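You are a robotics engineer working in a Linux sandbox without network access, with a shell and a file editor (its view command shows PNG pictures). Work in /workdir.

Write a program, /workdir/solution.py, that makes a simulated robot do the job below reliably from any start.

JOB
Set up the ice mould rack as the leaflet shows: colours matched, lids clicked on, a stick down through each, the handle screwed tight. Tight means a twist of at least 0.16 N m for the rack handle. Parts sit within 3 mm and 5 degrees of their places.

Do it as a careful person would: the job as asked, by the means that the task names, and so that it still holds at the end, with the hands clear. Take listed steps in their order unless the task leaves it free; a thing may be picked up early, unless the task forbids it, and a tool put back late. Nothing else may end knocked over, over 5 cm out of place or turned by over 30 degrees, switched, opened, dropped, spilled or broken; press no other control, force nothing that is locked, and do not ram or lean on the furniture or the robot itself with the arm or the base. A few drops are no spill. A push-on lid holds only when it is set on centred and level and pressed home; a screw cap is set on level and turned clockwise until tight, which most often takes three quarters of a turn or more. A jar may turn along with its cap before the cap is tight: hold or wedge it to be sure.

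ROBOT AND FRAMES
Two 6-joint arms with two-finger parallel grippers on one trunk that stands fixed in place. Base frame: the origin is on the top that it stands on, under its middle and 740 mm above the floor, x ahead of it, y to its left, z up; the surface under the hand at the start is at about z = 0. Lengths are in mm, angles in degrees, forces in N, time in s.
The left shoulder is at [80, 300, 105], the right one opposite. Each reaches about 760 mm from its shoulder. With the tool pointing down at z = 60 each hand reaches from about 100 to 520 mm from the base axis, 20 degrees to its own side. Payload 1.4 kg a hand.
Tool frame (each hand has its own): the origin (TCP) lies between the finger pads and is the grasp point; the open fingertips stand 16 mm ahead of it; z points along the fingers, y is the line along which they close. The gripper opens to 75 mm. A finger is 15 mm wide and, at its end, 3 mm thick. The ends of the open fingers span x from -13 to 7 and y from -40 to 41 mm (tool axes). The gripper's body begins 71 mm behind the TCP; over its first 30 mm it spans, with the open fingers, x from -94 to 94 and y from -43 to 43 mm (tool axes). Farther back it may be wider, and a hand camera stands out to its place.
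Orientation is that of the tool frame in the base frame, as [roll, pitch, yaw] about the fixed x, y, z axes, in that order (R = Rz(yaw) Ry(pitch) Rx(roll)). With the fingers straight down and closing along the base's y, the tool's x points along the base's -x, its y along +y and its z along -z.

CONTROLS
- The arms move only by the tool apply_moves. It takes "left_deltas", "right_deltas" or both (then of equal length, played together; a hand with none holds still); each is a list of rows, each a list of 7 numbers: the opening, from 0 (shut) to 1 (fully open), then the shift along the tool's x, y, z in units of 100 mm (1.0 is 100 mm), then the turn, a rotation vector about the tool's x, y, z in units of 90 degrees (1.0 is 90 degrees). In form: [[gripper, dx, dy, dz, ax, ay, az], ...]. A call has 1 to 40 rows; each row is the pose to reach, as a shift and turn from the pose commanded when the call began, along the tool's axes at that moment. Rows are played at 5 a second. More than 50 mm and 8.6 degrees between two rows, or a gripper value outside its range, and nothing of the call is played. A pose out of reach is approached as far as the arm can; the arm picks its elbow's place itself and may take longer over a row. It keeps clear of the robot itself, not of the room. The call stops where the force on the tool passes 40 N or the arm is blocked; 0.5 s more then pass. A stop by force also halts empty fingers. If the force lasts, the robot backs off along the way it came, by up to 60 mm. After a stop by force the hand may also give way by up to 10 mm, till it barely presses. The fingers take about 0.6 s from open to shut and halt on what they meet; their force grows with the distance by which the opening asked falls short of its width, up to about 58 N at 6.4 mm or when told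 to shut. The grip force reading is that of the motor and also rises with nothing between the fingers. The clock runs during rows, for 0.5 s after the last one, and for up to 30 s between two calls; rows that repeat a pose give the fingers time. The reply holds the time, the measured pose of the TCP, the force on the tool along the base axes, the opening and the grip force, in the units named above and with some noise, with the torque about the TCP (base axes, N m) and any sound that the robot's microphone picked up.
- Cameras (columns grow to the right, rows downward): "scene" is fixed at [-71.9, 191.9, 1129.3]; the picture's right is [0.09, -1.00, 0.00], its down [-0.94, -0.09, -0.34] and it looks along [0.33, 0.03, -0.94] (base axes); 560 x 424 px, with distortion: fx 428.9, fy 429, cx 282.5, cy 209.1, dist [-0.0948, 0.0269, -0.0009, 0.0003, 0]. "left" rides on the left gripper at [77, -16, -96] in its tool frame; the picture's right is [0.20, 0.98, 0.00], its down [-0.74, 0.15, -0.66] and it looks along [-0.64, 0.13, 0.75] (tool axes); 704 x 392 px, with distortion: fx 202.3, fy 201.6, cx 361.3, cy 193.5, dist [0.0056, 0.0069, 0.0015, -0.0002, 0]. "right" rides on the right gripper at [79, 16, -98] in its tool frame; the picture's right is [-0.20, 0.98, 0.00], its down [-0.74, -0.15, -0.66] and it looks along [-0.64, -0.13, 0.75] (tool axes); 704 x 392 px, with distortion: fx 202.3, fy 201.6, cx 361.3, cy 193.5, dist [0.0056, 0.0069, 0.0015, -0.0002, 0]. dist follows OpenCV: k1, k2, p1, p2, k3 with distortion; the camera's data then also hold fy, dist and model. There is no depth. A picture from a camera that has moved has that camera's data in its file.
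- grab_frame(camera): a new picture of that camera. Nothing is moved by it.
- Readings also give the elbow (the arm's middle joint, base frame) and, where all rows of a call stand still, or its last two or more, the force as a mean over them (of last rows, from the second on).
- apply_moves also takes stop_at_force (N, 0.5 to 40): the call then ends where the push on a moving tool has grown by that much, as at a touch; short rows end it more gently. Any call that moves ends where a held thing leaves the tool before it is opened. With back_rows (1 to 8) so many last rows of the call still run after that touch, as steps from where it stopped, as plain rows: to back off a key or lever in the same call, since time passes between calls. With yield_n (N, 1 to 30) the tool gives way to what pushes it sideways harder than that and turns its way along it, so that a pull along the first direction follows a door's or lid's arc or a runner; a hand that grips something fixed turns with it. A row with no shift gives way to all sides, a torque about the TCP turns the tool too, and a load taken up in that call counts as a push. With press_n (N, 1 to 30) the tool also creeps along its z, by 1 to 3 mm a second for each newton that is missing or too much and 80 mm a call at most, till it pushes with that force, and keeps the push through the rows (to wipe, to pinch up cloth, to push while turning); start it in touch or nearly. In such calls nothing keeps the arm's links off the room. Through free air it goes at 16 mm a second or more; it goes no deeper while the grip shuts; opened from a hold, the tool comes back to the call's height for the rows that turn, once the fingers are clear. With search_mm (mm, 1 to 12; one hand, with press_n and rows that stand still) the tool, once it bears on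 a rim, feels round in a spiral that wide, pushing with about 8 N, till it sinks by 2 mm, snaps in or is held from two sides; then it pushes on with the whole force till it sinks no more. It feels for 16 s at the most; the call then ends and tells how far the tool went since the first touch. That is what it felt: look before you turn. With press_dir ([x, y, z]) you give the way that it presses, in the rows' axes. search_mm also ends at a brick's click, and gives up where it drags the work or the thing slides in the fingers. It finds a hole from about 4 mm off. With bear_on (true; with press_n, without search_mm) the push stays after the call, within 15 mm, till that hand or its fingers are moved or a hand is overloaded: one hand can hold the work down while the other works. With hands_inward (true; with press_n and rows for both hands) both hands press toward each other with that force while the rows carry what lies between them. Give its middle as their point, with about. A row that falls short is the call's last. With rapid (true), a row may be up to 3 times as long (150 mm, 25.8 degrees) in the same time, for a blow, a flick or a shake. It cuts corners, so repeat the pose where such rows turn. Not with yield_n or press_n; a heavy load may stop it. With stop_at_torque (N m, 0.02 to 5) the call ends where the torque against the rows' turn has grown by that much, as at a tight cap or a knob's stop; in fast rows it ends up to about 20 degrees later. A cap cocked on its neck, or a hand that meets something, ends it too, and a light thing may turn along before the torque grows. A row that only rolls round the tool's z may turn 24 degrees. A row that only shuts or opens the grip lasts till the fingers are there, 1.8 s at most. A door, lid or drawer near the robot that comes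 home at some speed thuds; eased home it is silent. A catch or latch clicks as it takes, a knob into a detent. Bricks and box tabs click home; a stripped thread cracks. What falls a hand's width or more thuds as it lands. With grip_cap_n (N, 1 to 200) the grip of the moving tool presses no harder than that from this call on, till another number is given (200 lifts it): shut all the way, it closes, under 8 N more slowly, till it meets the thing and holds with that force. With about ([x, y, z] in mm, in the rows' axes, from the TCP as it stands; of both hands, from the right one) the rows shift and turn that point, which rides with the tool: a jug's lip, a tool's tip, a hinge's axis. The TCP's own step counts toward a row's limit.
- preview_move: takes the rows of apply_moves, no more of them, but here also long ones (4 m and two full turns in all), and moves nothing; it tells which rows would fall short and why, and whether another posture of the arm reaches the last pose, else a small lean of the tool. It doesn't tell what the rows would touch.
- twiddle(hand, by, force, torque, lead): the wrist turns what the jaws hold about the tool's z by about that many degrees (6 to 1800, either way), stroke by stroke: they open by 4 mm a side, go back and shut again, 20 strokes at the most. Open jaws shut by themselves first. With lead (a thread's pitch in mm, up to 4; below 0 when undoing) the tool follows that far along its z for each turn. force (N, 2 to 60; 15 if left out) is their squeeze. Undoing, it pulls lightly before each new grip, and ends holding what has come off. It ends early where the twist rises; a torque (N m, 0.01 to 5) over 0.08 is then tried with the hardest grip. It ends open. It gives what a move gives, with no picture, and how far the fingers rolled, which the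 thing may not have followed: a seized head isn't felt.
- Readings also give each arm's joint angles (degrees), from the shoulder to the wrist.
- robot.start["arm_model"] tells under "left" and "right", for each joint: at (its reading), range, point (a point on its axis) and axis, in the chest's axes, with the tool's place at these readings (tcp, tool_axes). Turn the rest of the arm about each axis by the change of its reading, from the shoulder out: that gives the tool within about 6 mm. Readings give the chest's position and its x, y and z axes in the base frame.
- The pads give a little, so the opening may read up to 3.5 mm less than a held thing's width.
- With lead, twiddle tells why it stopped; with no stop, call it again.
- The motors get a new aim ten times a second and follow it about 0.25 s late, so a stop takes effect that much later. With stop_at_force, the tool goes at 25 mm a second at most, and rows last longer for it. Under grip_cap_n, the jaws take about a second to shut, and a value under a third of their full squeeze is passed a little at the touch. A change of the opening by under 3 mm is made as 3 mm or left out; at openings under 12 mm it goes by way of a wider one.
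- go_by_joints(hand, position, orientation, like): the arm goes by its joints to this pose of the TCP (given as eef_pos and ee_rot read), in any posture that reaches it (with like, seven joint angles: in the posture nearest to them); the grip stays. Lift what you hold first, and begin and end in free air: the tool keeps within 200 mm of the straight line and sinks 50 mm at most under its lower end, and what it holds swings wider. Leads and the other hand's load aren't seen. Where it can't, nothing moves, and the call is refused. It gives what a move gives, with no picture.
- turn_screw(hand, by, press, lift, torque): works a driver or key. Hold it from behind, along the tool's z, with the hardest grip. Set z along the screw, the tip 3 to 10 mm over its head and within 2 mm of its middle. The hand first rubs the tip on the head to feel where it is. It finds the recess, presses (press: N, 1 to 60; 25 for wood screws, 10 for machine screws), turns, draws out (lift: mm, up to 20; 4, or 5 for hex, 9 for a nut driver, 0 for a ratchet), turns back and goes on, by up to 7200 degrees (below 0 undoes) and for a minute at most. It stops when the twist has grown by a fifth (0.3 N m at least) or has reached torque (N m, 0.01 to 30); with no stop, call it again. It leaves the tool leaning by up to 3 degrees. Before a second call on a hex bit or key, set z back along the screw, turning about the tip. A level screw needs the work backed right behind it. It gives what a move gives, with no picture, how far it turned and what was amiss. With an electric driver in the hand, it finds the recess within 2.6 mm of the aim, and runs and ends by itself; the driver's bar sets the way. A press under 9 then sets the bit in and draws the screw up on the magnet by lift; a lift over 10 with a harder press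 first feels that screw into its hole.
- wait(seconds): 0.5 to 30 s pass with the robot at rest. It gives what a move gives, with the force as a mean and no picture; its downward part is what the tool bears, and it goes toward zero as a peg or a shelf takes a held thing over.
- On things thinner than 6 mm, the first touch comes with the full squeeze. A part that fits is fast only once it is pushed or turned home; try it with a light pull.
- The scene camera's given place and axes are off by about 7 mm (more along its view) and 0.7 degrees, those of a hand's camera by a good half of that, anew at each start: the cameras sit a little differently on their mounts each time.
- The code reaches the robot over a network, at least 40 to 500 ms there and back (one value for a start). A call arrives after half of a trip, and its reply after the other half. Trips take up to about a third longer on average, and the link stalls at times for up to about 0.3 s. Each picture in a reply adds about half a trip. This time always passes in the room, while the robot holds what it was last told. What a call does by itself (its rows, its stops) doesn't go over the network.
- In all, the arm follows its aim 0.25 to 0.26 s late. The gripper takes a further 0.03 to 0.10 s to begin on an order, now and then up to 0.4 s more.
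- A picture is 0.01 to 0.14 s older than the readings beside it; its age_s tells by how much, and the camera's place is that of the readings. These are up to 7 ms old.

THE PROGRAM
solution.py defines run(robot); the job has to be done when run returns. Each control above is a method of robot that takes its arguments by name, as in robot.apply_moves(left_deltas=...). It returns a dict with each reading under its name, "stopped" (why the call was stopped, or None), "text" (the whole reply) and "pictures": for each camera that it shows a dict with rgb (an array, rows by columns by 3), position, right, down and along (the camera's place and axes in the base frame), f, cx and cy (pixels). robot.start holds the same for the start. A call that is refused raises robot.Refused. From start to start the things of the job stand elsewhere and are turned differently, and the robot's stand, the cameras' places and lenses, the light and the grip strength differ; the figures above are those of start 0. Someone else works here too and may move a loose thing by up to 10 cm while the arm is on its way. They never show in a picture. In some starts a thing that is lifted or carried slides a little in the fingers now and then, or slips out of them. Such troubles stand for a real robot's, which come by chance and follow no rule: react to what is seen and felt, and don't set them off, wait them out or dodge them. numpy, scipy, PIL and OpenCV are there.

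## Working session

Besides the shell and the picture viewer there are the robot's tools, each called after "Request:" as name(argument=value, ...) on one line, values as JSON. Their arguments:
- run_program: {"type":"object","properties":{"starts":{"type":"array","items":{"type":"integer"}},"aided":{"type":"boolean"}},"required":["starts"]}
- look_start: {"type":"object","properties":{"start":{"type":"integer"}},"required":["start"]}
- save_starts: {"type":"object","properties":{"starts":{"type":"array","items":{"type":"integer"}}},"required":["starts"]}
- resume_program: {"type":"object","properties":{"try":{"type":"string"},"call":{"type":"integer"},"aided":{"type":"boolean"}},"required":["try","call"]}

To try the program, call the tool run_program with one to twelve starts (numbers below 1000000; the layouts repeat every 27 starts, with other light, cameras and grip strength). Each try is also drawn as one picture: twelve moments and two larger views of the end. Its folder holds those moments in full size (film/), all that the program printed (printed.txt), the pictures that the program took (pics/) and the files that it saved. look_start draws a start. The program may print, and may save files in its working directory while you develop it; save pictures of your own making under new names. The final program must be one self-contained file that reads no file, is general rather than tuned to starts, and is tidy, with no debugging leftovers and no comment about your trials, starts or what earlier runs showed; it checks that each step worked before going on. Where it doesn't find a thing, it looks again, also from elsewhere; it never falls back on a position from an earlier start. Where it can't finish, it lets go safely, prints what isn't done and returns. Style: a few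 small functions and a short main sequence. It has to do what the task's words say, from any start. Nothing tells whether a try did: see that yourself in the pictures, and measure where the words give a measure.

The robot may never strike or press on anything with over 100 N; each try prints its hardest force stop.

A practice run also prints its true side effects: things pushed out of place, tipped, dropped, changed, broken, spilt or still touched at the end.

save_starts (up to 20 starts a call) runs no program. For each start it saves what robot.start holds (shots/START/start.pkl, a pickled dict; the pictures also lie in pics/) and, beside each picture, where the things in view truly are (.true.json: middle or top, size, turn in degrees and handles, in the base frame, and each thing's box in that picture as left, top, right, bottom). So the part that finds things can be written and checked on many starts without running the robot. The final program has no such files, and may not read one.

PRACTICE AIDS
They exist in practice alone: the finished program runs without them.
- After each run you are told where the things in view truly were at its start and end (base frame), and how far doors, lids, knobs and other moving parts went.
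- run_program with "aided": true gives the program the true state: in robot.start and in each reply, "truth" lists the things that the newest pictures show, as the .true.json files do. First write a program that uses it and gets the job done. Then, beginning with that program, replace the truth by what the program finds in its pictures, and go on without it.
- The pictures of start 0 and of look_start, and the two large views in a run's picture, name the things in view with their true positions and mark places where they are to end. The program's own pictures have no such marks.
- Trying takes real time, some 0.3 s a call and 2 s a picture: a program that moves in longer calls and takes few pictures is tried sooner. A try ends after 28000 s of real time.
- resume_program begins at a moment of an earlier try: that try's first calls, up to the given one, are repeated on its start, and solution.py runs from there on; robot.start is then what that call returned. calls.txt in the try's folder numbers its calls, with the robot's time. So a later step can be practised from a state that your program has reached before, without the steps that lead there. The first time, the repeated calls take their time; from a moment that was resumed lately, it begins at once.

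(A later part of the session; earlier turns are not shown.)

```bash
cd /workdir/dev; cat src/a_geo.py src/b_view.py src/c_rack.py
```

```text
from contextlib import suppress
from functools import cached_property

import cv2
import numpy as np

X, Y, Z = np.eye(3)
DOWN = np.diag([-1.0, 1.0, -1.0])


def unit(v):
    v = np.asarray(v, float)
    return v / (np.linalg.norm(v, axis=-1, keepdims=True) + 1e-12)


def spin(axis, degrees):
    """Rotation (or a stack of them) about a unit axis."""
    a = np.radians(np.asarray(degrees, float))[..., None, None]
    k = np.cross(np.eye(3), axis)
    return np.eye(3) + np.sin(a) * k + (1 - np.cos(a)) * (k @ k)


def rot(degrees):
    """Rotation from a rotation vector in degrees."""
    return cv2.Rodrigues(np.radians(np.asarray(degrees, float)))[0]


def rotvec(R):
    return np.degrees(cv2.Rodrigues(np.ascontiguousarray(R[:3, :3]))[0].ravel())


def pose(R=np.eye(3), p=(0, 0, 0)):
    R, p = np.asarray(R, float), np.asarray(p, float)
    T = np.zeros(np.broadcast_shapes(R.shape[:-2], p.shape[:-1]) + (4, 4))
    T[..., :3, :3], T[..., :3, 3], T[..., 3, 3] = R, p, 1
    return T


def shift(*p):
    return pose(p=p if len(p) == 3 else p[0])


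def inv(T):
    return np.linalg.inv(T)


def apply(T, points):
    return np.asarray(points, float) @ np.swapaxes(T[..., :3, :3], -1, -2) + (T[:3, 3] if T.ndim == 2 else T[..., None, :3, 3])


def nudged(T, x):
    """T shifted by x[:3] and turned by x[3:], both in its own axes."""
    return T @ pose(rot(x[3:]), x[:3])


def gap(A, B):
    """The step from A to B in A's axes, as nudged takes it."""
    D = inv(A) @ B
    return np.r_[D[:3, 3], rotvec(D)]


def heading(v):
    return np.degrees(np.arctan2(v[..., 1], v[..., 0]))


def wrap(degrees, period=360):
    return (degrees + period / 2) % period - period / 2


def circle(radius, z=0.0, n=48):
    a = np.arange(n) * 2 * np.pi / n
    return np.c_[radius * np.cos(a), radius * np.sin(a), np.full(n, float(z))]


# The arm: shoulder offset, upper arm, forearm, wrist link, and the TCP seen from the wrist.
SHOULDER, UPPER, FOREARM, WRIST, REACH = 20.0, 264.0, np.array([245.0, 0, 60]), 74.0, np.array([44.0, 0, 166.3])
LIMITS = np.array([[-145, 145], [-88, 118], [2, 175], [-88, 88], [-88, 88], [-118, 118]], float)


def chain(base, q):
    """For joint angles q (any leading shape): the places of shoulder, elbow and the two wrist joints, and the tool's pose."""
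    q = np.moveaxis(np.asarray(q, float), -1, 0)
    yaw, fore = spin(Z, q[0]), q[1] + q[2] - 90
    last = yaw @ spin(Y, fore + q[3])
    links = [yaw @ (SHOULDER * X), yaw @ spin(Y, q[1]) @ (UPPER * Z), yaw @ spin(Y, fore) @ FOREARM, last @ (WRIST * X)]
    joints = base + np.cumsum(links, 0)
    R = last @ spin(Z, q[4]) @ spin(X, q[5]) @ spin(Y, 90)
    return joints, pose(R, joints[-1] + R @ REACH)


def forward(base, q):
    return chain(base, q)[1]


def inverse(base, T):
    """Joint angles for tool poses T; NaN where the arm is too short."""
    wrist = T[..., :3, 3] - T[..., :3, :3] @ REACH - base
    yaw = heading(wrist)
    R = spin(Z, -yaw) @ T[..., :3, :3]
    pitch = np.degrees(np.arctan2(-R[..., 2, 2], R[..., 0, 2]))
    side = np.degrees(np.arcsin(np.clip(R[..., 1, 2], -1, 1)))
    rest = spin(Z, -side) @ spin(Y, -pitch) @ R
    r = np.hypot(wrist[..., 0], wrist[..., 1]) - SHOULDER - WRIST * np.cos(np.radians(pitch))
    z = wrist[..., 2] + WRIST * np.sin(np.radians(pitch))
    d, fore = np.hypot(r, z), np.linalg.norm(FOREARM)
    with np.errstate(invalid="ignore"):
        upper = np.degrees(np.arctan2(r, z) - np.arccos((d * d + UPPER ** 2 - fore ** 2) / (2 * d * UPPER)))
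        elbow = np.degrees(np.arccos((d * d - UPPER ** 2 - fore ** 2) / (2 * UPPER * fore)) + np.arctan2(FOREARM[2], FOREARM[0]))
    roll = np.degrees(np.arctan2(rest[..., 2, 1], rest[..., 1, 1]))
    return np.stack([yaw, upper, elbow, wrap(pitch - upper - elbow + 90), side, roll], -1)


def slack(q):
    """Degrees left to the nearest joint limit; negative when out of reach."""
    return np.nan_to_num(np.minimum(q - LIMITS[:, 0], LIMITS[:, 1] - q), nan=-99).min(-1)


def leaning(azimuth, tilt, roll=0.0, side=0.0):
    """Tool axes: fingers down, leaning by tilt toward the azimuth and by side across it, then rolled."""
    return spin(Z, azimuth) @ spin(Y, -np.asarray(tilt)) @ spin(X, side) @ spin(Z, roll) @ DOWN


class ArmModel:
    """Where an arm's tool and camera truly are for given joint readings."""

    SPREAD = np.array([0.7, 0.7, 0.7, 3, 3, 3, 2, 2, 2, 4, 4, 6, 0.5, 0.5, 0.5])

    def __init__(self, base, start, mount):
        self.base, self.given_mount = np.asarray(base, float), mount
        self.first = inverse(self.base, start)
        self.wood = np.ones(1)  # how warm the table has looked to its camera
        self.errors = np.zeros(15)  # of the six joints, the tool's first place, the camera's place and its turn

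    def foot(self, errors=None):
        errors = self.errors if errors is None else errors
        return errors[6:9] + forward(self.base, self.first)[:3, 3] - forward(0, self.first + errors[:6])[:3, 3]

    def tool_at(self, q, errors=None):
        errors = self.errors if errors is None else errors
        return forward(self.foot(errors), q + errors[:6])

    def joints_for(self, T):
        return inverse(self.foot(), T) - self.errors[:6]

    def mount(self, errors=None):
        return nudged(self.given_mount, (self.errors if errors is None else errors)[9:])


def box(low, high):
    return np.array([[x, y, z] for x in (low[0], high[0]) for y in (low[1], high[1]) for z in (low[2], high[2])], float)


def hand_pieces(width):
    """The hand as convex pieces, each given by its corners in the tool's axes."""
    tip = np.array([[x, y, z] for z, xs, ys in ((16, (-7, 5), (0, 3)), (-7, (-28, 7), (0, 8)), (-55, (-58, 8), (2, 26)), (-68, (-58, 8), (2, 26)))
                    for x in xs for y in ys], float)
    heel = box((-92, 2, -70), (-50, 28, -54))
    fingers = [(piece + width / 2 * Y) * [1, side, 1] for side in (1, -1) for piece in (tip, heel)]
    return fingers + [box((-95, -48, -95), (3, 48, -62)), box((-76, -32, -160), (-12, 32, -95))]


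# ---------------------------------------------------------------- pictures

PURPLE, ORANGE, GREEN = range(3)
COLOURS = ("purple", "orange", "green")
TABLE = np.array([[x, y, 0] for x in range(20, 500, 8) for y in range(-300, 500, 8)], float)


def ramp(value, low, high):
    return np.clip((value - low) / (high - low), 0, 1)


def sample(image, uv):
    """Bilinear samples at pixel places uv of any shape; NaN outside the picture."""
    flat = np.clip(np.nan_to_num(uv, nan=-9), -9, 9999).reshape(-1, 2).astype(np.float32)
    rows = np.resize(flat, (-(-len(flat) // 512), 512, 2))
    found = cv2.remap(image, rows, None, cv2.INTER_LINEAR, borderValue=(np.nan,) * 4)
    return found.reshape(-1, *image.shape[2:])[:len(flat)].reshape(uv.shape[:-1] + image.shape[2:])


def camera_pose(picture):
    u, _, v = np.linalg.svd(np.c_[picture["right"], picture["down"], picture["along"]])
    return pose(u @ v, picture["position"])


class View:
    """A hand camera's picture, with the joint angles and the opening that were read for it."""

    def __init__(self, picture, arm):
        self.arm, self.q, self.width = arm, arm.q.copy(), arm.width
        self.rgb = np.asarray(picture["rgb"], np.uint8)
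        self.focal, self.centre = np.array([picture["f"], picture["fy"]]), np.array([picture["cx"], picture["cy"]])
        self.dist = np.array(picture["dist"], float)
        self.place()

    def place(self):
        self.tool = self.arm.tool_at(self.q)
        self.camera = self.tool @ self.arm.mount()
        self.eye = self.camera[:3, 3]

    def project(self, points, camera=None):
        camera = self.camera if camera is None else camera
        p = (np.asarray(points, float) - camera[:3, 3]) @ camera[:3, :3]
        depth = np.where(p[..., 2] > 0.3 * np.linalg.norm(p, axis=-1), p[..., 2], np.nan)
        x, y, (k1, k2, p1, p2, k3) = p[..., 0] / depth, p[..., 1] / depth, self.dist
        r = x * x + y * y
        grow = 1 + r * (k1 + r * (k2 + r * k3))
        bent = [x * grow + 2 * p1 * x * y + p2 * (r + 2 * x * x), y * grow + p1 * (r + 2 * y * y) + 2 * p2 * x * y]
        return np.stack(bent, -1) * self.focal + self.centre

    def rays(self, uv):
        uv = np.asarray(uv, float)
        flat = cv2.undistortPoints(((uv - self.centre) / self.focal).reshape(-1, 1, 2), np.eye(3), self.dist)[:, 0]
        return unit(np.c_[flat, np.ones(len(flat))] @ self.camera[:3, :3].T).reshape(uv.shape[:-1] + (3,))

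    def on_level(self, uv, z):
        """Where the rays through uv meet the height z."""
        ray = self.rays(uv)
        return self.eye + ray * (z - self.eye[2]) / np.minimum(ray[..., 2:], -1e-3)

    def scale(self, point):
        """Pixels per millimetre at a point."""
        return self.focal[0] / max((point - self.eye) @ self.camera[:3, 2], 20)

    @cached_property
    def hand(self):
        """Mask of the pixels that the robot's own hand covers."""
        mask = np.zeros(self.rgb.shape[:2], np.uint8)
        for corners in hand_pieces(self.width):
            uv = self.project(apply(self.tool, corners))
            cv2.fillConvexPoly(mask, cv2.convexHull(np.int32(uv[np.isfinite(uv[:, 0])])), 1)
        return cv2.dilate(mask, np.ones((5, 5))) > 0

    def masked(self, image):
        image = image.astype(np.float32)
        image[self.hand] = np.nan
        return image

    @cached_property
    def image(self):
        return self.masked(self.rgb)

    @cached_property
    def bright(self):
        return self.image.mean(-1)

    def edges(self, colour, tinted):
        """The image in which to look for the edge of something coloured."""
        return self.image if not tinted else self.tinted[colour]

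    @cached_property
    def tinted(self):
        return [np.dstack([self.image, 120 * self.tints[..., colour]]) for colour in range(3)]

    @cached_property
    def smooth(self):
        """The picture's three planes, with the light's own colour taken out."""
        rgb = cv2.GaussianBlur(self.rgb, (0, 0), 0.7).astype(np.float32)
        some = rgb[::3, ::3].reshape(-1, 3)
        grey = some[(some.min(1) > 0.68 * some.max(1)) & (some.max(1) < 245) & (some.max(1) > 40)]
        cast = np.median(grey / grey.mean(1, keepdims=True), 0) if len(grey) > 200 else np.ones(3)
        return np.moveaxis(rgb / (1 + (cast - 1) * ramp(rgb.max(-1, keepdims=True), 250, 210)).astype(np.float32), -1, 0).copy()

    @cached_property
    def hues(self):
        """How near each pixel's hue is to purple, orange and green, from 0 to 1, however pale it is."""
        r, g, b = self.smooth
        floor = 3 + 0.04 * g
        purple = ramp(b - g, floor, 2.5 * floor) * ramp(r - g, -0.1 * floor, floor) * ramp((b - g) / (abs(r - g) + 4), 0.45, 0.7)
        orange = ramp(r - b, 2 * floor, 4 * floor) * ramp(r - g, -floor, 0) * ramp(g - b, 0, floor)
        green = ramp(g - b, floor, 3 * floor) * ramp(g - r, 0.1 * floor, floor)
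        return self.masked(np.dstack([purple, orange, green]))

    @cached_property
    def tints(self):
        """The same for the parts' strong colours; orange has to stand out from the wood of the table."""
        r, g, b = self.smooth
        warmth = (r - b) / np.interp(g, [0, 30, 70, 130, 255], [25, 45, 70, 90, 90]).astype(np.float32)
        wood = sample(self.masked(warmth), self.project(TABLE))
        self.arm.wood = np.r_[self.arm.wood, wood[wood > 0.45]][-20000:]
        tints = self.hues.copy()
        tints[..., ORANGE] *= ramp(warmth / np.median(self.arm.wood), 1.25, 1.55)
        tints[..., PURPLE] = ramp((b - g + 0.2 * (r - g)) / (g + 15), 0.06, 0.2) * ramp((r - g) / (g + 15), 0.03, 0.15)
        return self.masked(tints)


def edge_marks(image, uv, normal, reach, sign=None):
    """Looks across an outline, reach pixels to each side, for a step in the image: gives its pixel and its height.

    With a sign, only steps count where the image falls (1) or rises (-1) along the normal."""
    steps = np.arange(-reach - 1, reach + 1.01, 0.5)
    profile = sample(image, uv[:, None] + normal[:, None] * steps[:, None])
    fall = profile[:, :-2] - profile[:, 2:]
    fall = np.linalg.norm(fall, axis=-1) if sign is None else np.maximum(fall * sign, 0)
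    seen, fall, steps = np.isfinite(fall).all(1), np.nan_to_num(fall), steps[1:-1]
    best = (fall * (1 - 0.4 * (steps / (reach + 1)) ** 2)).argmax(1)
    height = fall[np.arange(len(best)), best]
    weight = np.maximum(fall - 0.4 * height[:, None], 0) * (abs(steps - steps[best, None]) <= 1.5)
    offset = (weight * steps).sum(1) / (weight.sum(1) + 1e-9)
    return uv + normal * offset[:, None], np.where(seen, height, np.nan)


def outline(view, place, corners, count=48):
    """Points along the outline of a convex shape: in its own axes, as pixels, and the outward normals there."""
    uv = view.project(apply(place, corners))
    if not np.isfinite(uv).all():
        return np.zeros((0, 3)), np.zeros((0, 2)), np.zeros((0, 2))
    hull = cv2.convexHull(uv.astype(np.float32), returnPoints=False)[:, 0]
    ahead = np.roll(hull, -1)
    lengths = np.linalg.norm(uv[ahead] - uv[hull], axis=1)
    at = (np.arange(count) + 0.5) * lengths.sum() / count
    side = np.searchsorted(lengths.cumsum(), at)
    back = ((lengths.cumsum()[side] - at) / lengths[side])[:, None]
    points = corners[hull[side]] * back + corners[ahead[side]] * (1 - back)
    return points, view.project(apply(place, points)), unit(uv[ahead[side]] - uv[hull[side]])[:, ::-1] * [1, -1]


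def misses(view, marks, place):
    """How many pixels each mark (point of a thing, pixel found, normal) lies off the thing's outline."""
    return ((view.project(apply(place, marks[:, :3])) - marks[:, 3:5]) * marks[:, 5:7]).sum(1)


def solve(residuals, spread, scale=1.0, start=None, rounds=4):
    """Robust least squares for small corrections whose likely size is known."""
    spread = np.asarray(spread, float)
    x = np.zeros(len(spread)) if start is None else np.array(start, float)
    for _ in range(rounds):
        miss = residuals(x)
        slope = np.nan_to_num([(residuals(x + step) - miss) / 1e-4 for step in 1e-4 * np.diag(spread)]) / scale
        miss, move = np.nan_to_num(miss) / scale, np.zeros(len(x))
        for _ in range(4):
            weighted = slope / (1 + (miss + move @ slope) ** 2)
            move = -np.linalg.solve(weighted @ slope.T + np.eye(len(x)), weighted @ miss + x / spread)
        x = x + move * spread
    return x


# ---------------------------------------------------------------- the rack, and the arms' errors

# In the rack's axes y runs from the green holes to the purple ones, and z = 0 is the table.
PLATE_TOP, HOLE_RADIUS, RING_RADIUS = 48.0, 23.2, 30.7
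HOLES = np.array([[x, y, PLATE_TOP] for y in (76, 0, -76) for x in (46, -46)], float)
HOLE_COLOUR = np.repeat([PURPLE, ORANGE, GREEN], 2)
BARE_PLATE = np.array([[x, y, PLATE_TOP] for x, y in ((0, 38), (0, -38), (0, 105), (0, -105), (74, 38), (74, -38), (-74, 38), (-74, -38))], float)


def level_pose(x, y, yaw, z=0.0):
    return pose(spin(Z, yaw), (x, y, z))


def search_rack(view, tops):
    """The likeliest rack pose in a picture and its score; tops is the height of what each hole holds, or 0."""
    cell = 4
    grid = np.stack(np.meshgrid(np.arange(20, 620, cell), np.arange(-420, 580, cell), indexing="ij"), -1)
    radius = np.hypot(*np.mgrid[-11:12, -11:12]) * cell

    def from_above(image, z):
        return np.nan_to_num(sample(image, view.project(np.dstack([grid, np.full(grid.shape[:2], z)]))))

    def match(tint, inner, outer):
        inside, around = (radius >= inner) & (radius <= outer), radius > outer + 6
        return cv2.GaussianBlur(cv2.filter2D(tint, -1, inside / inside.sum() - around / around.sum()), (0, 0), 1)

    above = {z: from_above(view.tints if z else view.hues, z or PLATE_TOP) for z in set(tops)}
    maps = [match(above[z][..., colour], 0 if z else 22, 27 if z else 32) for z, colour in zip(tops, HOLE_COLOUR)]
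    grey = 2 * ramp(view.image.min(-1) / (view.image.max(-1) + 1), 0.6, 0.8) - 1
    maps += [cv2.GaussianBlur(from_above(grey, PLATE_TOP), (0, 0), 1.5)] * len(BARE_PLATE)
    best = (-9, None)
    for yaw in range(-45, 46, 3):
        steps = np.round(apply(level_pose(0, 0, yaw), np.r_[HOLES, BARE_PLATE])[:, :2] / cell).astype(int)
        each = np.array([np.roll(found, -step, (0, 1)) for found, step in zip(maps, steps)])
        score = each[:6].mean(0) + np.maximum(each[0:6:2], each[1:6:2]).min(0) + 0.4 * each[6:].mean(0)
        at = np.unravel_index(score.argmax(), score.shape)
        best = max(best, (score[at], level_pose(*grid[at], yaw)), key=lambda found: found[0])
    return best


def ring_marks(view, rack, reach, holes):
    """Marks on the edges of the holes' coloured rings."""
    colourful = view.image.max(-1) - view.image.min(-1)
    found = []
    for hole in holes:
        for radius, side in ((RING_RADIUS, 1), (HOLE_RADIUS, -1)):
            points, uv, normal = outline(view, rack, HOLES[hole] + circle(radius, n=96))
            if len(points):
                uv, step = edge_marks(colourful, uv, normal * side, reach, 1)
                good = (step > 10) & (sample(view.hues, uv - normal * side * 1.5)[:, HOLE_COLOUR[hole]] > 0.5)
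                found.append(np.c_[points, uv, normal][good])
    return np.vstack(found + [np.zeros((0, 7))])


def sight_rack(view, rack, slop):
    """The rack's pose as one picture shows it when the camera's aim may be off by slop degrees, with its marks."""
    middle = np.array([HOLES[:, None] + circle(radius, n=20) for radius in (27, 34, 18)])
    given = rack
    for step, count in ((1.2, int(slop / 1.2)), (0.4, 2)):
        turns = [rot([a * step, b * step, 0]) for a in range(-count, count + 1) for b in range(-count, count + 1)]
        places = view.camera @ pose(turns) @ inv(view.camera) @ rack
        tints = np.nan_to_num(sample(view.hues, view.project(apply(places, middle.reshape(-1, 3))))).reshape(-1, 3, 6, 20, 3)
        rack = places[(tints[:, :, range(6), :, HOLE_COLOUR].sum((0, 3)) @ [1, -0.5, -0.5]).argmax()]
    for reach in (6, 5, 4, 3, 2, 2):
        marks = ring_marks(view, rack, reach, range(6))
        if len(marks) < 100:
            return None
        rack = nudged(rack, solve(lambda x: misses(view, marks, nudged(rack, x)), [20, 20, 20, 5, 5, 5], reach / 4, rounds=2))
    marks = marks[abs(misses(view, marks, rack)) < 0.8]
    return (view, rack, marks) if len(marks) > 130 and len(np.unique(np.round(marks[:, 1] / 76))) == 3 else None


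def fit_arm(arm, sightings, rack, rack_spread):
    """Sets the arm's errors so that all sightings show one level rack. Gives it and each sighting's miss in pixels."""
    corners = box((-70, -100, PLATE_TOP), (70, 100, PLATE_TOP))[::2]
    seen = [apply(inv(view.camera) @ place, corners) for view, place, _ in sightings]
    q = np.array([view.q for view, _, _ in sightings])

    def residuals(x):
        cameras = arm.tool_at(q, x[:15]) @ arm.mount(x[:15])
        return (apply(inv(cameras) @ rack @ level_pose(*x[15:]), corners) - seen).ravel()
    spread, x = np.r_[arm.SPREAD, rack_spread], np.r_[arm.errors, 0, 0, 0]
    for scale in (20, 4, 1):
        x = solve(residuals, spread, scale, x)
    return x, np.linalg.norm(residuals(x).reshape(len(q), -1, 3), axis=-1).mean(1)
```

```bash
cd /workdir/dev; cat src/d_parts.py src/e_room.py
```

```text
# ---------------------------------------------------------------- moulds and lids

# A part's own origin is the middle of its foot, and z runs up through it.
MOULD_HEIGHT, MOUTH = 70.0, 22.7
SHAPES = {"mould": np.r_[circle(17.5, 0, 64), circle(24.5, MOULD_HEIGHT, 64)], "lid": np.r_[circle(28, 5, 64), circle(28, 13, 64)]}
MIDDLE = {"mould": 37.0, "lid": 10.0, "stick": 57.0, "handle": 55.0}
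BOARD = 8.0


class Part:
    """A part of the job: what it is, where it is, and the hole that it has been put into."""

    def __init__(self, kind, colour, place):
        self.kind, self.colour, self.place, self.hole = kind, colour, place, None

    def __str__(self):
        return self.kind if self.colour is None else f"{COLOURS[self.colour]} {self.kind}"

    @property
    def middle(self):
        return apply(self.place, MIDDLE[self.kind] * Z)

    @property
    def tilt(self):
        return np.degrees(np.arccos(np.clip(self.place[2, 2], -1, 1)))


def placed(kind, middle, yaw=0.0, tilt=0.0):
    """The pose of a part with its middle here, leaning by tilt toward yaw."""
    return pose(spin(Z, yaw) @ spin(Y, tilt), middle) @ shift(0, 0, -MIDDLE[kind])


def colouring(view, part, place):
    """How much more a part's inside has its colour than its surroundings do; None if too little of it is in view."""
    _, uv, normal = outline(view, place, SHAPES[part.kind], 24)
    if not len(uv):
        return None
    inside = sample(view.tints, uv + (uv.mean(0) - uv) * np.array([0.2, 0.55])[:, None, None])[..., part.colour]
    outside = sample(view.tints, uv + normal * (1.5 + 2 * view.scale(place[:3, 3])))[:, part.colour]
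    return np.nanmean(inside) - np.nanmean(outside) if min(np.isfinite(inside).mean(), np.isfinite(outside).mean()) > 0.4 else None


def part_marks(view, part, place, reach):
    """Marks on a part's outline and on a mould's rim, and how many points of these are in view."""
    points, uv, normal = outline(view, place, SHAPES[part.kind], 64)
    if not len(uv):
        return np.zeros((0, 7)), 0
    uv, step = edge_marks(view.edges(part.colour, reach > 2), uv, normal, reach)
    marks = np.c_[points, uv, normal]
    eye = apply(inv(place), view.eye) - MOULD_HEIGHT * Z
    if part.kind == "mould" and unit(eye)[2] > 0.25:
        points, uv, normal = outline(view, place, circle(MOUTH, MOULD_HEIGHT, 64), 40)
        near = points[:, :2] @ unit(eye[:2]) > 0.3 * MOUTH
        uv, rise = edge_marks(view.bright, uv[near], normal[near], reach, -1)
        marks, step = np.r_[marks, np.c_[points[near], uv, normal[near]]], np.r_[step, 1.7 * rise]
    return marks[step > 9], np.isfinite(step).sum()


def likeness(views, part, place):
    """How well the pictures that show this place agree that the part is there, from 0 to 1."""
    scores = []
    for view in views:
        colour = colouring(view, part, place)
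        if colour is not None:
            marks, count = part_marks(view, part, place, 3)
            on_edge = ramp(abs(misses(view, marks, place)) - view.scale(place[:3, 3]), 1.8, 0.4).sum() / max(count, 20)
            scores.append(ramp(colour, 0, 0.7) * on_edge)
    return np.mean(sorted(scores)[len(scores) // 3:]) if scores else 0.0


def fit_part(views, part, place, spread, reaches=(8, 5, 3, 2), pivot=None):
    """Moves a part's outline onto its edges in the pictures. The spread is for a shift and a turn in the pivot's axes."""
    middle, x = shift(apply(place, MIDDLE[part.kind] * Z)) if pivot is None else pivot, np.zeros(6)

    def moved(x):
        return nudged(middle, x) @ inv(middle) @ place
    for reach in reaches:
        marks = [(view, part_marks(view, part, moved(x), reach)[0]) for view in views]
        marks = [(view, found) for view, found in marks if len(found) >= 10]
        if not marks:
            break
        x = solve(lambda x: np.concatenate([misses(view, found, moved(x)) for view, found in marks]), spread, reach / 2, x, 2)
    return moved(x)


def guesses(view, colour):
    """For each blob of a colour that is about as big as a part: the parts and poses that might explain it."""
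    count, _, stats, centres = cv2.connectedComponentsWithStats(np.uint8(view.tints[..., colour] > 0.5), connectivity=4)
    for area, centre in zip(stats[1:, 4], centres[1:]):
        spot = view.on_level(centre, 25) if area > 60 else None
        if spot is None or not (-120 < spot[0] < 640 and abs(spot[1]) < 800) or not 500 < area / view.scale(spot) ** 2 < 9000:
            continue
        poses = [("lid", 14, 0, 0), ("mould", 41, 0, 0)] + [("mould", 22, yaw, 85) for yaw in range(0, 360, 30)]
        poses += [("mould", 36, yaw, 55) for yaw in range(0, 360, 60)]
        yield spot, [Part(kind, colour, placed(kind, view.on_level(centre, z), yaw, tilt)) for kind, z, yaw, tilt in poses]


def nearest_views(views, point, count):
    showing = [view for view in views if np.isfinite(sample(view.image, view.project(point + circle(22, n=6)))[:, 0]).sum() >= 4]
    return sorted(showing, key=lambda view: np.linalg.norm(view.eye - point))[:count]


def loose_spread(part):
    upright = part.tilt < 25
    return [20, 20, 4] + ([5, 5, 0.01] if part.kind == "lid" else [0.3, 0.3, 0.01] if upright else [6, 6, 12])


def find_parts(views, colours=range(3), wanted=lambda spot: True):
    """The moulds and lids that these pictures show, the surest first."""
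    found = []
    for colour in colours:
        blobs = [(view, spot, parts) for view in views for spot, parts in guesses(view, colour) if wanted(spot)]
        for view, spot, parts in sorted(blobs, key=lambda blob: np.linalg.norm(blob[0].eye - blob[1])):
            if any(known.colour == colour and score > 0.7 and np.linalg.norm(view.project(known.middle) - view.project(spot)) < 22 * view.scale(spot)
                   for score, known in found):
                continue
            best = sorted(((colouring(view, part, part.place) or 0, n, part) for n, part in enumerate(parts)), reverse=True)
            for _, _, part in [one for rank, one in enumerate(best) if one[0] > 0.4 and (rank < 2 or one[1] < 2)]:
                near = nearest_views(views, part.middle, 5)
                if np.median([colouring(other, part, part.place) or 0 for other in near + [view]]) > 0.2:
                    part.place = fit_part(near, part, part.place, loose_spread(part))
                    found.append((likeness(near, part, part.place), part))
    kept = []
    for score, part in sorted(found, key=lambda one: -one[0]):
        if score > 0.5 and 3 < part.middle[2] < 55 and all(np.linalg.norm((part.middle - other.middle)[:2]) > 40 for other in kept):
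            part.score = score
            kept.append(part)
    return kept


# ---------------------------------------------------------------- what stands in the way

# A solid is a box with rounded upright edges, given in the axes of the thing that it belongs to:
# half its length, half its width, the rounding's radius at its foot and at its top, its foot and its top.
SOLIDS = {
    "mould": [(0, 0, 17.5, 24.5, 0, MOULD_HEIGHT)],
    "lid": [(0, 0, 28, 28, 3, 13), (10, 5.5, 0, 0, 13, 25)],
    "stick": [(5, 1, 0, 0, 0, 114)],
    "handle": [(0, 0, 7, 5, 0, 94), (0, 0, 16, 16, 94, 116)],
    "rack": [(83, 118, 0, 0, 0, PLATE_TOP), (0, 0, 8, 5, PLATE_TOP, 62)],
    "holder": [(112, 14, 0, 0, 0, 38)],
    "leaflet": [(8, 175, 0, 0, 0, 320)],
    "mast": [(0, 0, 52, 52, 0, 60), (0, 0, 30, 30, 60, 900)],
    "base": [(0, 0, 52, 52, 0, 70), (0, 0, 46, 46, 70, 150)],
}
FLOOR = 5.0


def beads(*knots, count):
    """Balls (x, y, z, radius) evenly along each stretch between these."""
    return np.vstack([np.linspace(a, b, count, endpoint=False) for a, b in zip(knots, knots[1:])] + [knots[-1:]])


FINGER = np.vstack([beads((tip, 1.5, 14.5, 1.5), (waist, 4, -7, 4), (root, 14, -55, 13), count=4)
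                    for tip, waist, root in ((3.5, 3, -4), (0.5, -6, -18), (-2.5, -15, -32), (-5.5, -24, -46))]
                   + [beads((-62, 15, -64, 15), (-80, 15, -64, 15), count=1)])
BODY = np.vstack([beads((-79, y, -79, 21), (-13, y, -79, 21), count=3) for y in (-32, -11, 11, 32)]
                 + [beads((-44, 0, -110, 36), (-44, 0, -180, 38), count=3), [(-84, 0, -112, 28)]])
CAMERA = beads((86, 17, -106, 32), (60, 14, -130, 20), (-5, 0, -135, 20), count=2)
CARRIED = {
    "mould": beads((0, 0, 14, 22), (0, 0, 58, 28), count=2),
    "lid": np.c_[circle(21, 8, 10), np.full(10, 9)],
    "stick": beads((0, 0, 4, 6), (0, 0, 110, 6), count=10),
    "handle": np.r_[beads((0, 0, 6, 9), (0, 0, 88, 7), count=7), [(0, 0, 105, 19)]],
}


def moved_balls(T, balls):
    centres = apply(T, balls[:, :3])
    return np.concatenate([centres, np.broadcast_to(balls[:, 3:], centres.shape[:-1] + (1,))], -1)


def link_solid(start, end, radius):
    along = unit(end - start)
    across = unit(np.cross(along, (0.3, 0.5, 0.8)))
    return pose(np.c_[across, np.cross(along, across), along], start), (0, 0, radius, radius, -0.7 * radius, np.linalg.norm(end - start) + 0.7 * radius)


def solids_of(kind, place):
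    return [(place, solid) for solid in SOLIDS[kind]]


class Obstacles:
    """Solids, each with its pose, to measure distances from."""

    FAR = 30.0

    def __init__(self, solids):
        self.places, self.sizes = (np.array(column, float) for column in zip(*solids))
        self.middles = self.places[:, :3, 3] + self.places[:, :3, 2] * self.sizes[:, 4:].mean(1, keepdims=True)
        halves = np.c_[self.sizes[:, :2] + self.sizes[:, 2:4].max(1, keepdims=True), np.diff(self.sizes[:, 4:]) / 2]
        self.bounds = (abs(self.places[:, :3, :3]) @ halves[..., None])[..., 0] + self.FAR

    def clearance(self, balls):
        """For each row of balls, the least distance to a solid or the table, up to FAR."""
        flat = balls.reshape(-1, 4)
        least = np.minimum(flat[:, 2] - FLOOR - flat[:, 3], self.FAR)
        reach = (flat[:, :3] - flat[:, 3:]).min(0), (flat[:, :3] + flat[:, 3:]).max(0)
        for n in np.flatnonzero(((self.middles + self.bounds > reach[0]) & (self.middles - self.bounds < reach[1])).all(1)):
            half_x, half_y, low_radius, top_radius, low, top = self.sizes[n]
            x, y, z = self.places[n, :3, :3].T @ (flat[:, :3] - self.places[n, :3, 3]).T
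            x, y, beyond = np.maximum(abs(x) - half_x, 0), np.maximum(abs(y) - half_y, 0), np.maximum(low - z, z - top)
            aside = np.sqrt(x * x + y * y) - low_radius - (top_radius - low_radius) * ramp(z, low, top)
            least = np.minimum(least, np.where((aside > 0) & (beyond > 0), np.sqrt(aside ** 2 + beyond ** 2), np.maximum(aside, beyond)) - flat[:, 3])
        return least.reshape(balls.shape[:-1]).min(-1)
```

```bash
cd /workdir/dev; cat src/f_arm.py src/g_plan.py src/h_survey.py
```

```text
# ---------------------------------------------------------------- moving

class Trouble(Exception):
    """A step has not worked."""


def steps(start, end, mm, degrees):
    """Joint angles from start (left out) to end, so close together that the tool moves by this much at most."""
    tools = forward(0, np.linspace(start, end, 9))
    shifts = np.linalg.norm(np.diff(tools[:, :3, 3], axis=0), axis=1)
    turns = np.degrees(np.linalg.norm(np.diff(tools[:, :3, :3], axis=0), axis=(1, 2))) / 2 ** 0.5
    return np.linspace(start, end, 2 + int(8 * max(shifts.max() / mm, turns.max() / degrees)))[1:]


def along(points, mm, degrees):
    return np.vstack([steps(start, end, mm, degrees) for start, end in zip(points, points[1:])])


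class Arm(ArmModel):
    """One arm with its hand. Poses are true ones; joint angles are those that are read."""

    PLAY = np.array([0.2, 0.48, 0.4, 0.28, 0.28, 0.25])  # how far friction keeps each joint behind its aim

    def __init__(self, robot, hand):
        self.robot, self.hand, self.side = robot, hand, 1 if hand == "left" else -1
        start = self.read_pose(robot.start)
        super().__init__((60, 300 * self.side, 105), start, inv(start) @ camera_pose(robot.start["pictures"][hand]))
        self.read(robot.start)
        self.aim, self.trust, self.opening = self.q.copy(), np.ones(6), 75.0
        self.held = self.grip = None  # the part in the fingers, and its pose in the tool's axes

    def read_pose(self, reply):
        roll, pitch, yaw = reply[self.hand + "_ee_rot"]
        return pose(spin(Z, yaw) @ spin(Y, pitch) @ spin(X, roll), reply[self.hand + "_eef_pos"])

    def read(self, reply):
        self.reply, self.q = reply, inverse(self.base, self.read_pose(reply))
        self.width, self.force = reply[self.hand + "_grip_width"], np.array(reply[self.hand + "_wrist_force"])

    @property
    def tool(self):
        return self.tool_at(self.q)

    def look(self):
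        return View(self.robot.grab_frame(camera=self.hand)["pictures"][self.hand], self)

    def send(self, aims, **options):
        """Plays rows that take the joints' aims through these angles. Tells why they were cut short, if they were."""
        for first in range(0, len(aims), 40):
            rows = [[self.opening / 75, *gap(forward(0, self.aim), T) / np.repeat([100, 90], 3)] for T in forward(0, aims[first:first + 40])]
            self.read(self.robot.apply_moves(**{self.hand + "_deltas": np.array(rows).tolist()}, **options))
            self.aim = aims[first:first + 40][-1].copy()
            if self.reply["stopped"] or "short" in self.reply["text"]:
                self.aim, self.trust = self.q.copy(), np.zeros(6)
                return self.reply["stopped"] or "out of reach"
        return None

    def follow(self, path, mm=40, free=True, **options):
        """Takes the joints through these angles, with their aims leading by the play."""
        lead, aims = np.clip(self.aim - self.q, -self.PLAY, self.PLAY), [self.aim]
        for last, q in zip([self.q, *path], path):
            lead = np.clip(lead + 8 * (q - last), -self.PLAY, self.PLAY)
            aims.append(q + lead)
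        before = self.q
        stopped = self.send(along(aims, mm, 7.5), **options)
        if free and not stopped:
            settled = (abs(self.q - before) > 2) & (abs(lead) == self.PLAY)
            self.aim -= settled * (1 - 0.8 * self.trust) * (self.aim - self.q - lead)
            self.trust[settled] = 1
        return stopped

    def straight(self, T, mm=12, **options):
        """Takes the tool along a straight line to T."""
        step = gap(self.tool, T)
        count = 1 + int(max(np.linalg.norm(step[:3]) / mm, np.linalg.norm(step[3:]) / 6))
        path = self.joints_for(np.array([nudged(self.tool, step * part) for part in np.linspace(0, 1, count + 1)[1:]]))
        if slack(path).min() < -1:
            raise Trouble("the way is out of reach")
        return self.follow(path, **options)

    def settle(self, T, point=(0, 0, 0), within=1.0):
        """Corrects the joints till this point of the tool is where T has it."""
        goal = self.joints_for(T)
        for attempt in range(6):
            if np.linalg.norm(apply(self.tool, point) - apply(T, point)) < within * (1 + attempt / 8) and abs(goal - self.q).max() < 0.6:
                break
            beyond = np.where(abs(goal - self.q) > 0.1, goal + 0.8 * self.PLAY * np.sign(goal - self.q), self.q)
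            self.send(along([self.aim, beyond, beyond, goal], 40, 7.5))
            self.aim += 0.5 * (self.q - goal)

    def fingers(self, opening, force=None):
        """Opens the fingers to this width, or shuts them with this force."""
        self.opening = float(opening)
        self.send(np.tile(self.aim, (1 if force is None else 3, 1)), **({} if force is None else {"grip_cap_n": force}))

    def balls(self, q, opening, carried=None):
        """The hand, the forearm and what is carried, as rows of balls for each set of joint angles."""
        joints, tool = chain(self.foot(), q + self.errors[:6])
        finger = FINGER + (0, opening / 2, 0, 0)
        hand = [CAMERA * (1, -self.side, 1, 1), BODY, finger, finger * (1, -1, 1, 1)] + ([] if carried is None else [carried])
        links = np.stack([joints[n] + (joints[n + 1] - joints[n]) * part for n, part in ((2, 0.5), (2, 0), (1, 0.75), (1, 0.5), (1, 0.25), (1, 0))], -2)
        return np.concatenate([moved_balls(tool, np.vstack(hand)), np.insert(links, 3, 45, -1)], -2)

    def own_room(self, q, balls):
        """About how far the hand keeps from where the robot stops it short of the arm's own base and upper arm."""
        shoulder, elbow = chain(self.foot(), q + self.errors[:6])[0][:2, ..., None, :]
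        centres, radii = balls[..., :-6, :3], balls[..., :-6, 3]
        offset, axis = centres - shoulder, unit(elbow - shoulder)
        upper = np.linalg.norm(offset - axis * np.clip((offset * axis).sum(-1, keepdims=True), 0, UPPER), axis=-1)
        base = np.linalg.norm(centres - np.clip(centres, (*self.base[:2], 0), (*self.base[:2], 70)), axis=-1)
        camera = np.arange(radii.shape[-1]) < len(CAMERA)
        return (np.minimum(upper - np.where(camera, 24, 45), base - np.where(camera, 56, 70)) - radii).min(-1)

    def room(self, q, obstacles, opening, carried=None):
        balls = self.balls(q, opening, carried)
        return np.minimum(obstacles.clearance(balls), 6 + self.own_room(q, balls) / 2)

    def solids(self):
        """The arm as the other one has to mind it."""
        joints, tool = chain(self.foot(), self.q + self.errors[:6])
        links = [link_solid(start, end, 48) for start, end in zip(joints, joints[1:])]
        return links + solids_of("base", shift(*self.base[:2], 0)) + [(tool, (85, 35, 25, 25, -200, -55)), (tool, (30, 40, 25, 5, -55, 18))]

    def over(self, azimuth, radius, z, tilt=0.0, roll=0.0, side=0.0):
        """A tool pose, told from the arm's own base."""
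        return pose(leaning(azimuth, tilt, roll, side), (*self.base[:2], z) + spin(Z, azimuth) @ (radius * X))

    def ways_out(self, q):
        """Postures that lift the hand from q, the nearest first."""
        T, azimuth = self.tool_at(q), q[0]
        high = np.r_[q[0], self.joints_for(self.over(azimuth, 290, 235, 24))[1:5], q[5]]
        lifted = [shift(T[:3, 3] + up * Z - back * T[:3, 2]) @ pose(spin(spin(Z, azimuth) @ Y, -lean) @ T[:3, :3])
                  for up, back in ((25, 0), (0, 35), (55, 0), (20, 60), (90, 0), (130, 0)) for lean in (0, 12, 24)]
        ways = np.vstack([self.joints_for(np.array(lifted)), [(q + high) / 2, high]])
        ways = ways[slack(ways) > 1.5]
        return [[]] + [[way] for way in ways] + [[way, high] for way in ways[:-2:2]]

    def route(self, goal, obstacles):
        """Joint angles to pass on a way to the goal that keeps clear of the obstacles, or None."""
        carried = None if self.held is None else moved_balls(self.grip, CARRIED[self.held.kind])
        opening, known = self.width if self.held else max(self.width, self.opening), {}
        ends = np.array([self.q, goal])
        rooms, places = self.room(ends, obstacles, opening, carried), forward(0, ends)[:, :3, 3]

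        def clear(start, end):
            if (key := (*start, *end)) not in known:
                q = steps(start, end, 14, 6)
                away = np.linalg.norm(forward(0, q)[:, None, :3, 3] - places, axis=-1)
                needed = np.minimum((np.minimum(rooms, 6) - 1.5 + 0.08 * away).min(1), 14)
                known[key] = all((self.room(q[n::3], obstacles, opening, carried) >= needed[n::3]).all() for n in range(min(3, len(q))))
            return known[key]
        routes = [[self.q, *out, *back[::-1], goal] for out in self.ways_out(self.q) for back in self.ways_out(goal)]
        for points in sorted(routes, key=lambda points: np.linalg.norm(np.diff(points, axis=0) * (1, 1, 1, 0.7, 0.7, 0.4), axis=1).sum() + 3 * len(points)):
            legs = list(zip(points, points[1:]))
            if all(known.get((*start, *end), True) for start, end in legs) and all(clear(*leg) for leg in [legs[0], *legs[:0:-1]]):
                return points[1:]
        return None

    def travel(self, T, obstacles):
        """Takes the tool to T through free air."""
        goal = self.joints_for(T)
        points = self.route(goal, obstacles) if slack(goal) > 0 else None
        if points is None:
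            raise Trouble("there is no clear way")
        path = np.vstack([np.r_[steps(start, end, 30, 6.5), [end]] for start, end in zip([self.q, *points], points)])
        if self.follow(path) or abs(self.q - goal).max() > 3:
            raise Trouble("the arm did not get there")


# ---------------------------------------------------------------- choosing grips

class Grasp:
    """A way to hold a part: the tool's pose in the part's axes, which may be turned about the part's upright."""

    def __init__(self, tool, turns, width, opening, cost=0.0):
        self.turns, self.width, self.opening, self.cost = turns, width, opening, cost
        self.tools = pose(spin(Z, np.array(turns))) @ tool


def pinch(height, depth, lean, turn=0):
    """A tool pose that has this point of a part's upright so deep between the fingers, which lean about their closing line."""
    return pose(spin(Z, turn) @ spin(Y, lean) @ DOWN, height * Z) @ shift(0, 0, -depth)


ANY_WAY, EITHER_WAY = np.arange(0, 360, 11.25), (0, 180)
GRASPS = {
    "mould": [Grasp(pinch(62, 6, lean), ANY_WAY, 48, 66, abs(lean) / 15) for lean in range(-60, 61, 12)]
    + [Grasp(pinch(50, 10, side * lean), ANY_WAY, 45, 66, lean / 15) for lean in (72, 85, 100, 115) for side in (-1, 1)],
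    "lid": [Grasp(pinch(15 + abs(lean) / 10, 16, lean, turn), EITHER_WAY, width, width + 20, abs(lean) / 10 + turn / 60)
            for lean in range(-40, 31, 10) for turn, width in ((0, 11), (90, 20))],
    "stick": [Grasp(pinch(height, 8, lean), EITHER_WAY, 2, 16, abs(lean) / 20 + abs(height - 60) / 20)
              for lean in range(-50, 51, 10) for height in (40, 50, 60, 75, 90)],
    "handle": [Grasp(pinch(105, 8, lean), ANY_WAY, 31, 52, abs(lean) / 15) for lean in (-30, -40, -50, -60, -70, -80, -88, -105, 50, 70, 88, 105)],
}


def accesses(arm, grasps, place, rise, obstacles):
    """For each grasp of a part at this place: the cost of its best tool pose that can also rise so far, and that pose."""
    which = np.concatenate([[n] * len(grasp.tools) for n, grasp in enumerate(grasps)])
    tools = place @ np.concatenate([grasp.tools for grasp in grasps])
    q = arm.joints_for(pose(p=np.outer((0, 0.5, 1), rise * Z))[:, None] @ tools)
    spare, room = slack(q).min(0), np.full(len(tools), -1.0)
    for opening in {grasp.opening for grasp in grasps}:
        some = (spare > 2) & np.array([grasps[n].opening == opening for n in which])
        if some.any():
            room[some] = arm.room(q[:, some], obstacles, opening).min(0)
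    q = np.nan_to_num(q[0])
    cost = 4 * ramp(room, 12, 1.5) ** 2 + 2 * ramp(spare, 8, 2) + ramp(q[:, 2], 50, 10) + abs(q[:, 4:]).sum(1) / 200
    cost[room < 1.5] = np.inf
    best = [np.flatnonzero(which == n)[cost[which == n].argmin()] for n in range(len(grasps))]
    return cost[best] + [grasp.cost / 2 for grasp in grasps], tools[best]


def viewpoint(arm, point, R, obstacles, distance=85):
    """A free tool pose, turned about like R, that has a point well in the camera's view ahead of the fingers."""
    azimuth = heading(point - arm.base)
    roll = wrap(heading(R[:, 1]) - azimuth - 90)
    turns = np.array([spin(spin(Z, azimuth) @ Y, -lean) @ R for lean in (0, 10, 20)]
                     + [leaning(azimuth, tilt, part * np.clip(roll, -105, 105)) for part in (1, 0.5, 0) for tilt in (0, 10, 20, 30, 40, 50)])
    tools = np.concatenate([pose(turns, point - turns @ (0.15 * ahead, 0, ahead)) for ahead in (distance, 0.75 * distance, 1.5 * distance)])
    q = arm.joints_for(tools)
    good = np.flatnonzero(slack(q) > 3)
    if len(good):
        cost = 8 * ramp(arm.room(q[good], obstacles, arm.opening), 16, 0) + 3 * ramp(tools[good, 2, 3], 100, 60) + good / 20
        if cost.min() < 8:
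            return tools[good[cost.argmin()]]
    raise Trouble("there is no place to look from")


# ---------------------------------------------------------------- the first look round

SWEEP = {"left": (-75, 100, 6), "right": (-40, 60, 4)}
UNSEEN = [(shift(0, 0, 0), (900, 1200, 0, 0, 0, 126)), (shift(600, 0, 0), (110, 1200, 0, 0, 0, 400))] + solids_of("mast", shift(0, 0, 0))


def parked(arm):
    return arm.over(50 if arm.hand == "left" else -25, 290, 230, 23)


def sweep(arm, obstacles, offset=0.0):
    """Pictures of all the table that this arm reaches."""
    arm.fingers(0, 10)
    azimuths = np.linspace(*SWEEP[arm.hand]) + offset
    views = []
    for T in [arm.over(a, 230, 172, 5) for a in azimuths] + [arm.over(a, 300, 176, 9, 100) for a in azimuths[::-1]]:
        with suppress(Trouble):
            arm.travel(T, obstacles)
            views.append(arm.look())
    return views


def poses_facing(arm, point, obstacles, count, seed):
    """Tool poses, as unlike as can be, from which the hand's camera sees a point well."""
    dice, n = np.random.default_rng(seed), 4000
    R = leaning(heading(point - arm.base) + dice.uniform(-25, 25, n), dice.uniform(0, 40, n), dice.uniform(-105, 105, n), dice.uniform(-25, 25, n))
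    distance = dice.uniform(190, 460, n)
    seen_at = arm.mount()[:3, 3] + distance[:, None] * unit(np.c_[dice.uniform(-0.4, -0.15, n), dice.uniform(-0.3, 0.3, n), np.ones(n)])
    tools = pose(R, point - (R @ seen_at[..., None])[..., 0])
    q = arm.joints_for(tools)
    good = np.flatnonzero(slack(q) > 4)[:700]
    good = good[arm.room(q[good], obstacles, arm.width) > 15]
    good = good[distance[good] < distance[good].min(initial=999) + 90]
    spread, chosen = q[good] / (15, 25, 25, 15, 15, 40), [0]
    for _ in range(min(count, len(good))):
        chosen.append(np.linalg.norm(spread[:, None] - spread[chosen], axis=-1).min(1).argmax())
    return [tools[n] for n in sorted(good[chosen[1:]], key=lambda n: q[n, 5])]


def calibrate(arm, views, obstacles, known_rack=None):
    """Finds the arm's errors from pictures of the empty rack. Adds them to the views and gives the rack's pose."""
    for attempt in range(4):
        score, rack = max((search_rack(view, [0] * 6) for view in views[-12:]), key=lambda found: found[0])
        rack = known_rack if known_rack is not None and not attempt else rack
        fresh = []
        for T in poses_facing(arm, apply(rack, PLATE_TOP * Z), obstacles, 8, attempt):
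            with suppress(Trouble):
                arm.travel(T, obstacles)
                fresh.append(arm.look())
        views += fresh
        for slop in (9, 2):
            sightings = [found for view in fresh if (found := sight_rack(view, rack, slop))]
            if len(sightings) < 5:
                break
            x, off = fit_arm(arm, sightings, rack, [40, 40, 8])
            log('cal', arm.hand, score, len(sightings), off, x)
            if np.sort(off)[-2] > 4:
                break
            rack = rack @ level_pose(*x[15:])
            if known_rack is not None and np.abs(gap(rack, known_rack) / (14, 14, 1, 1, 1, 3)).max() < 1:
                rack, x = known_rack, fit_arm(arm, sightings, known_rack, [0.01] * 3)[0]
            arm.errors = x[:15]
            for view in views:
                view.place()
        else:
            if sight_rack(fresh[-1], rack, 2) or sight_rack(fresh[-2], rack, 2):
                return rack
        views[:] = views[-12:] + views[:-12] if False else views
    raise Trouble("the rack was not found")
```

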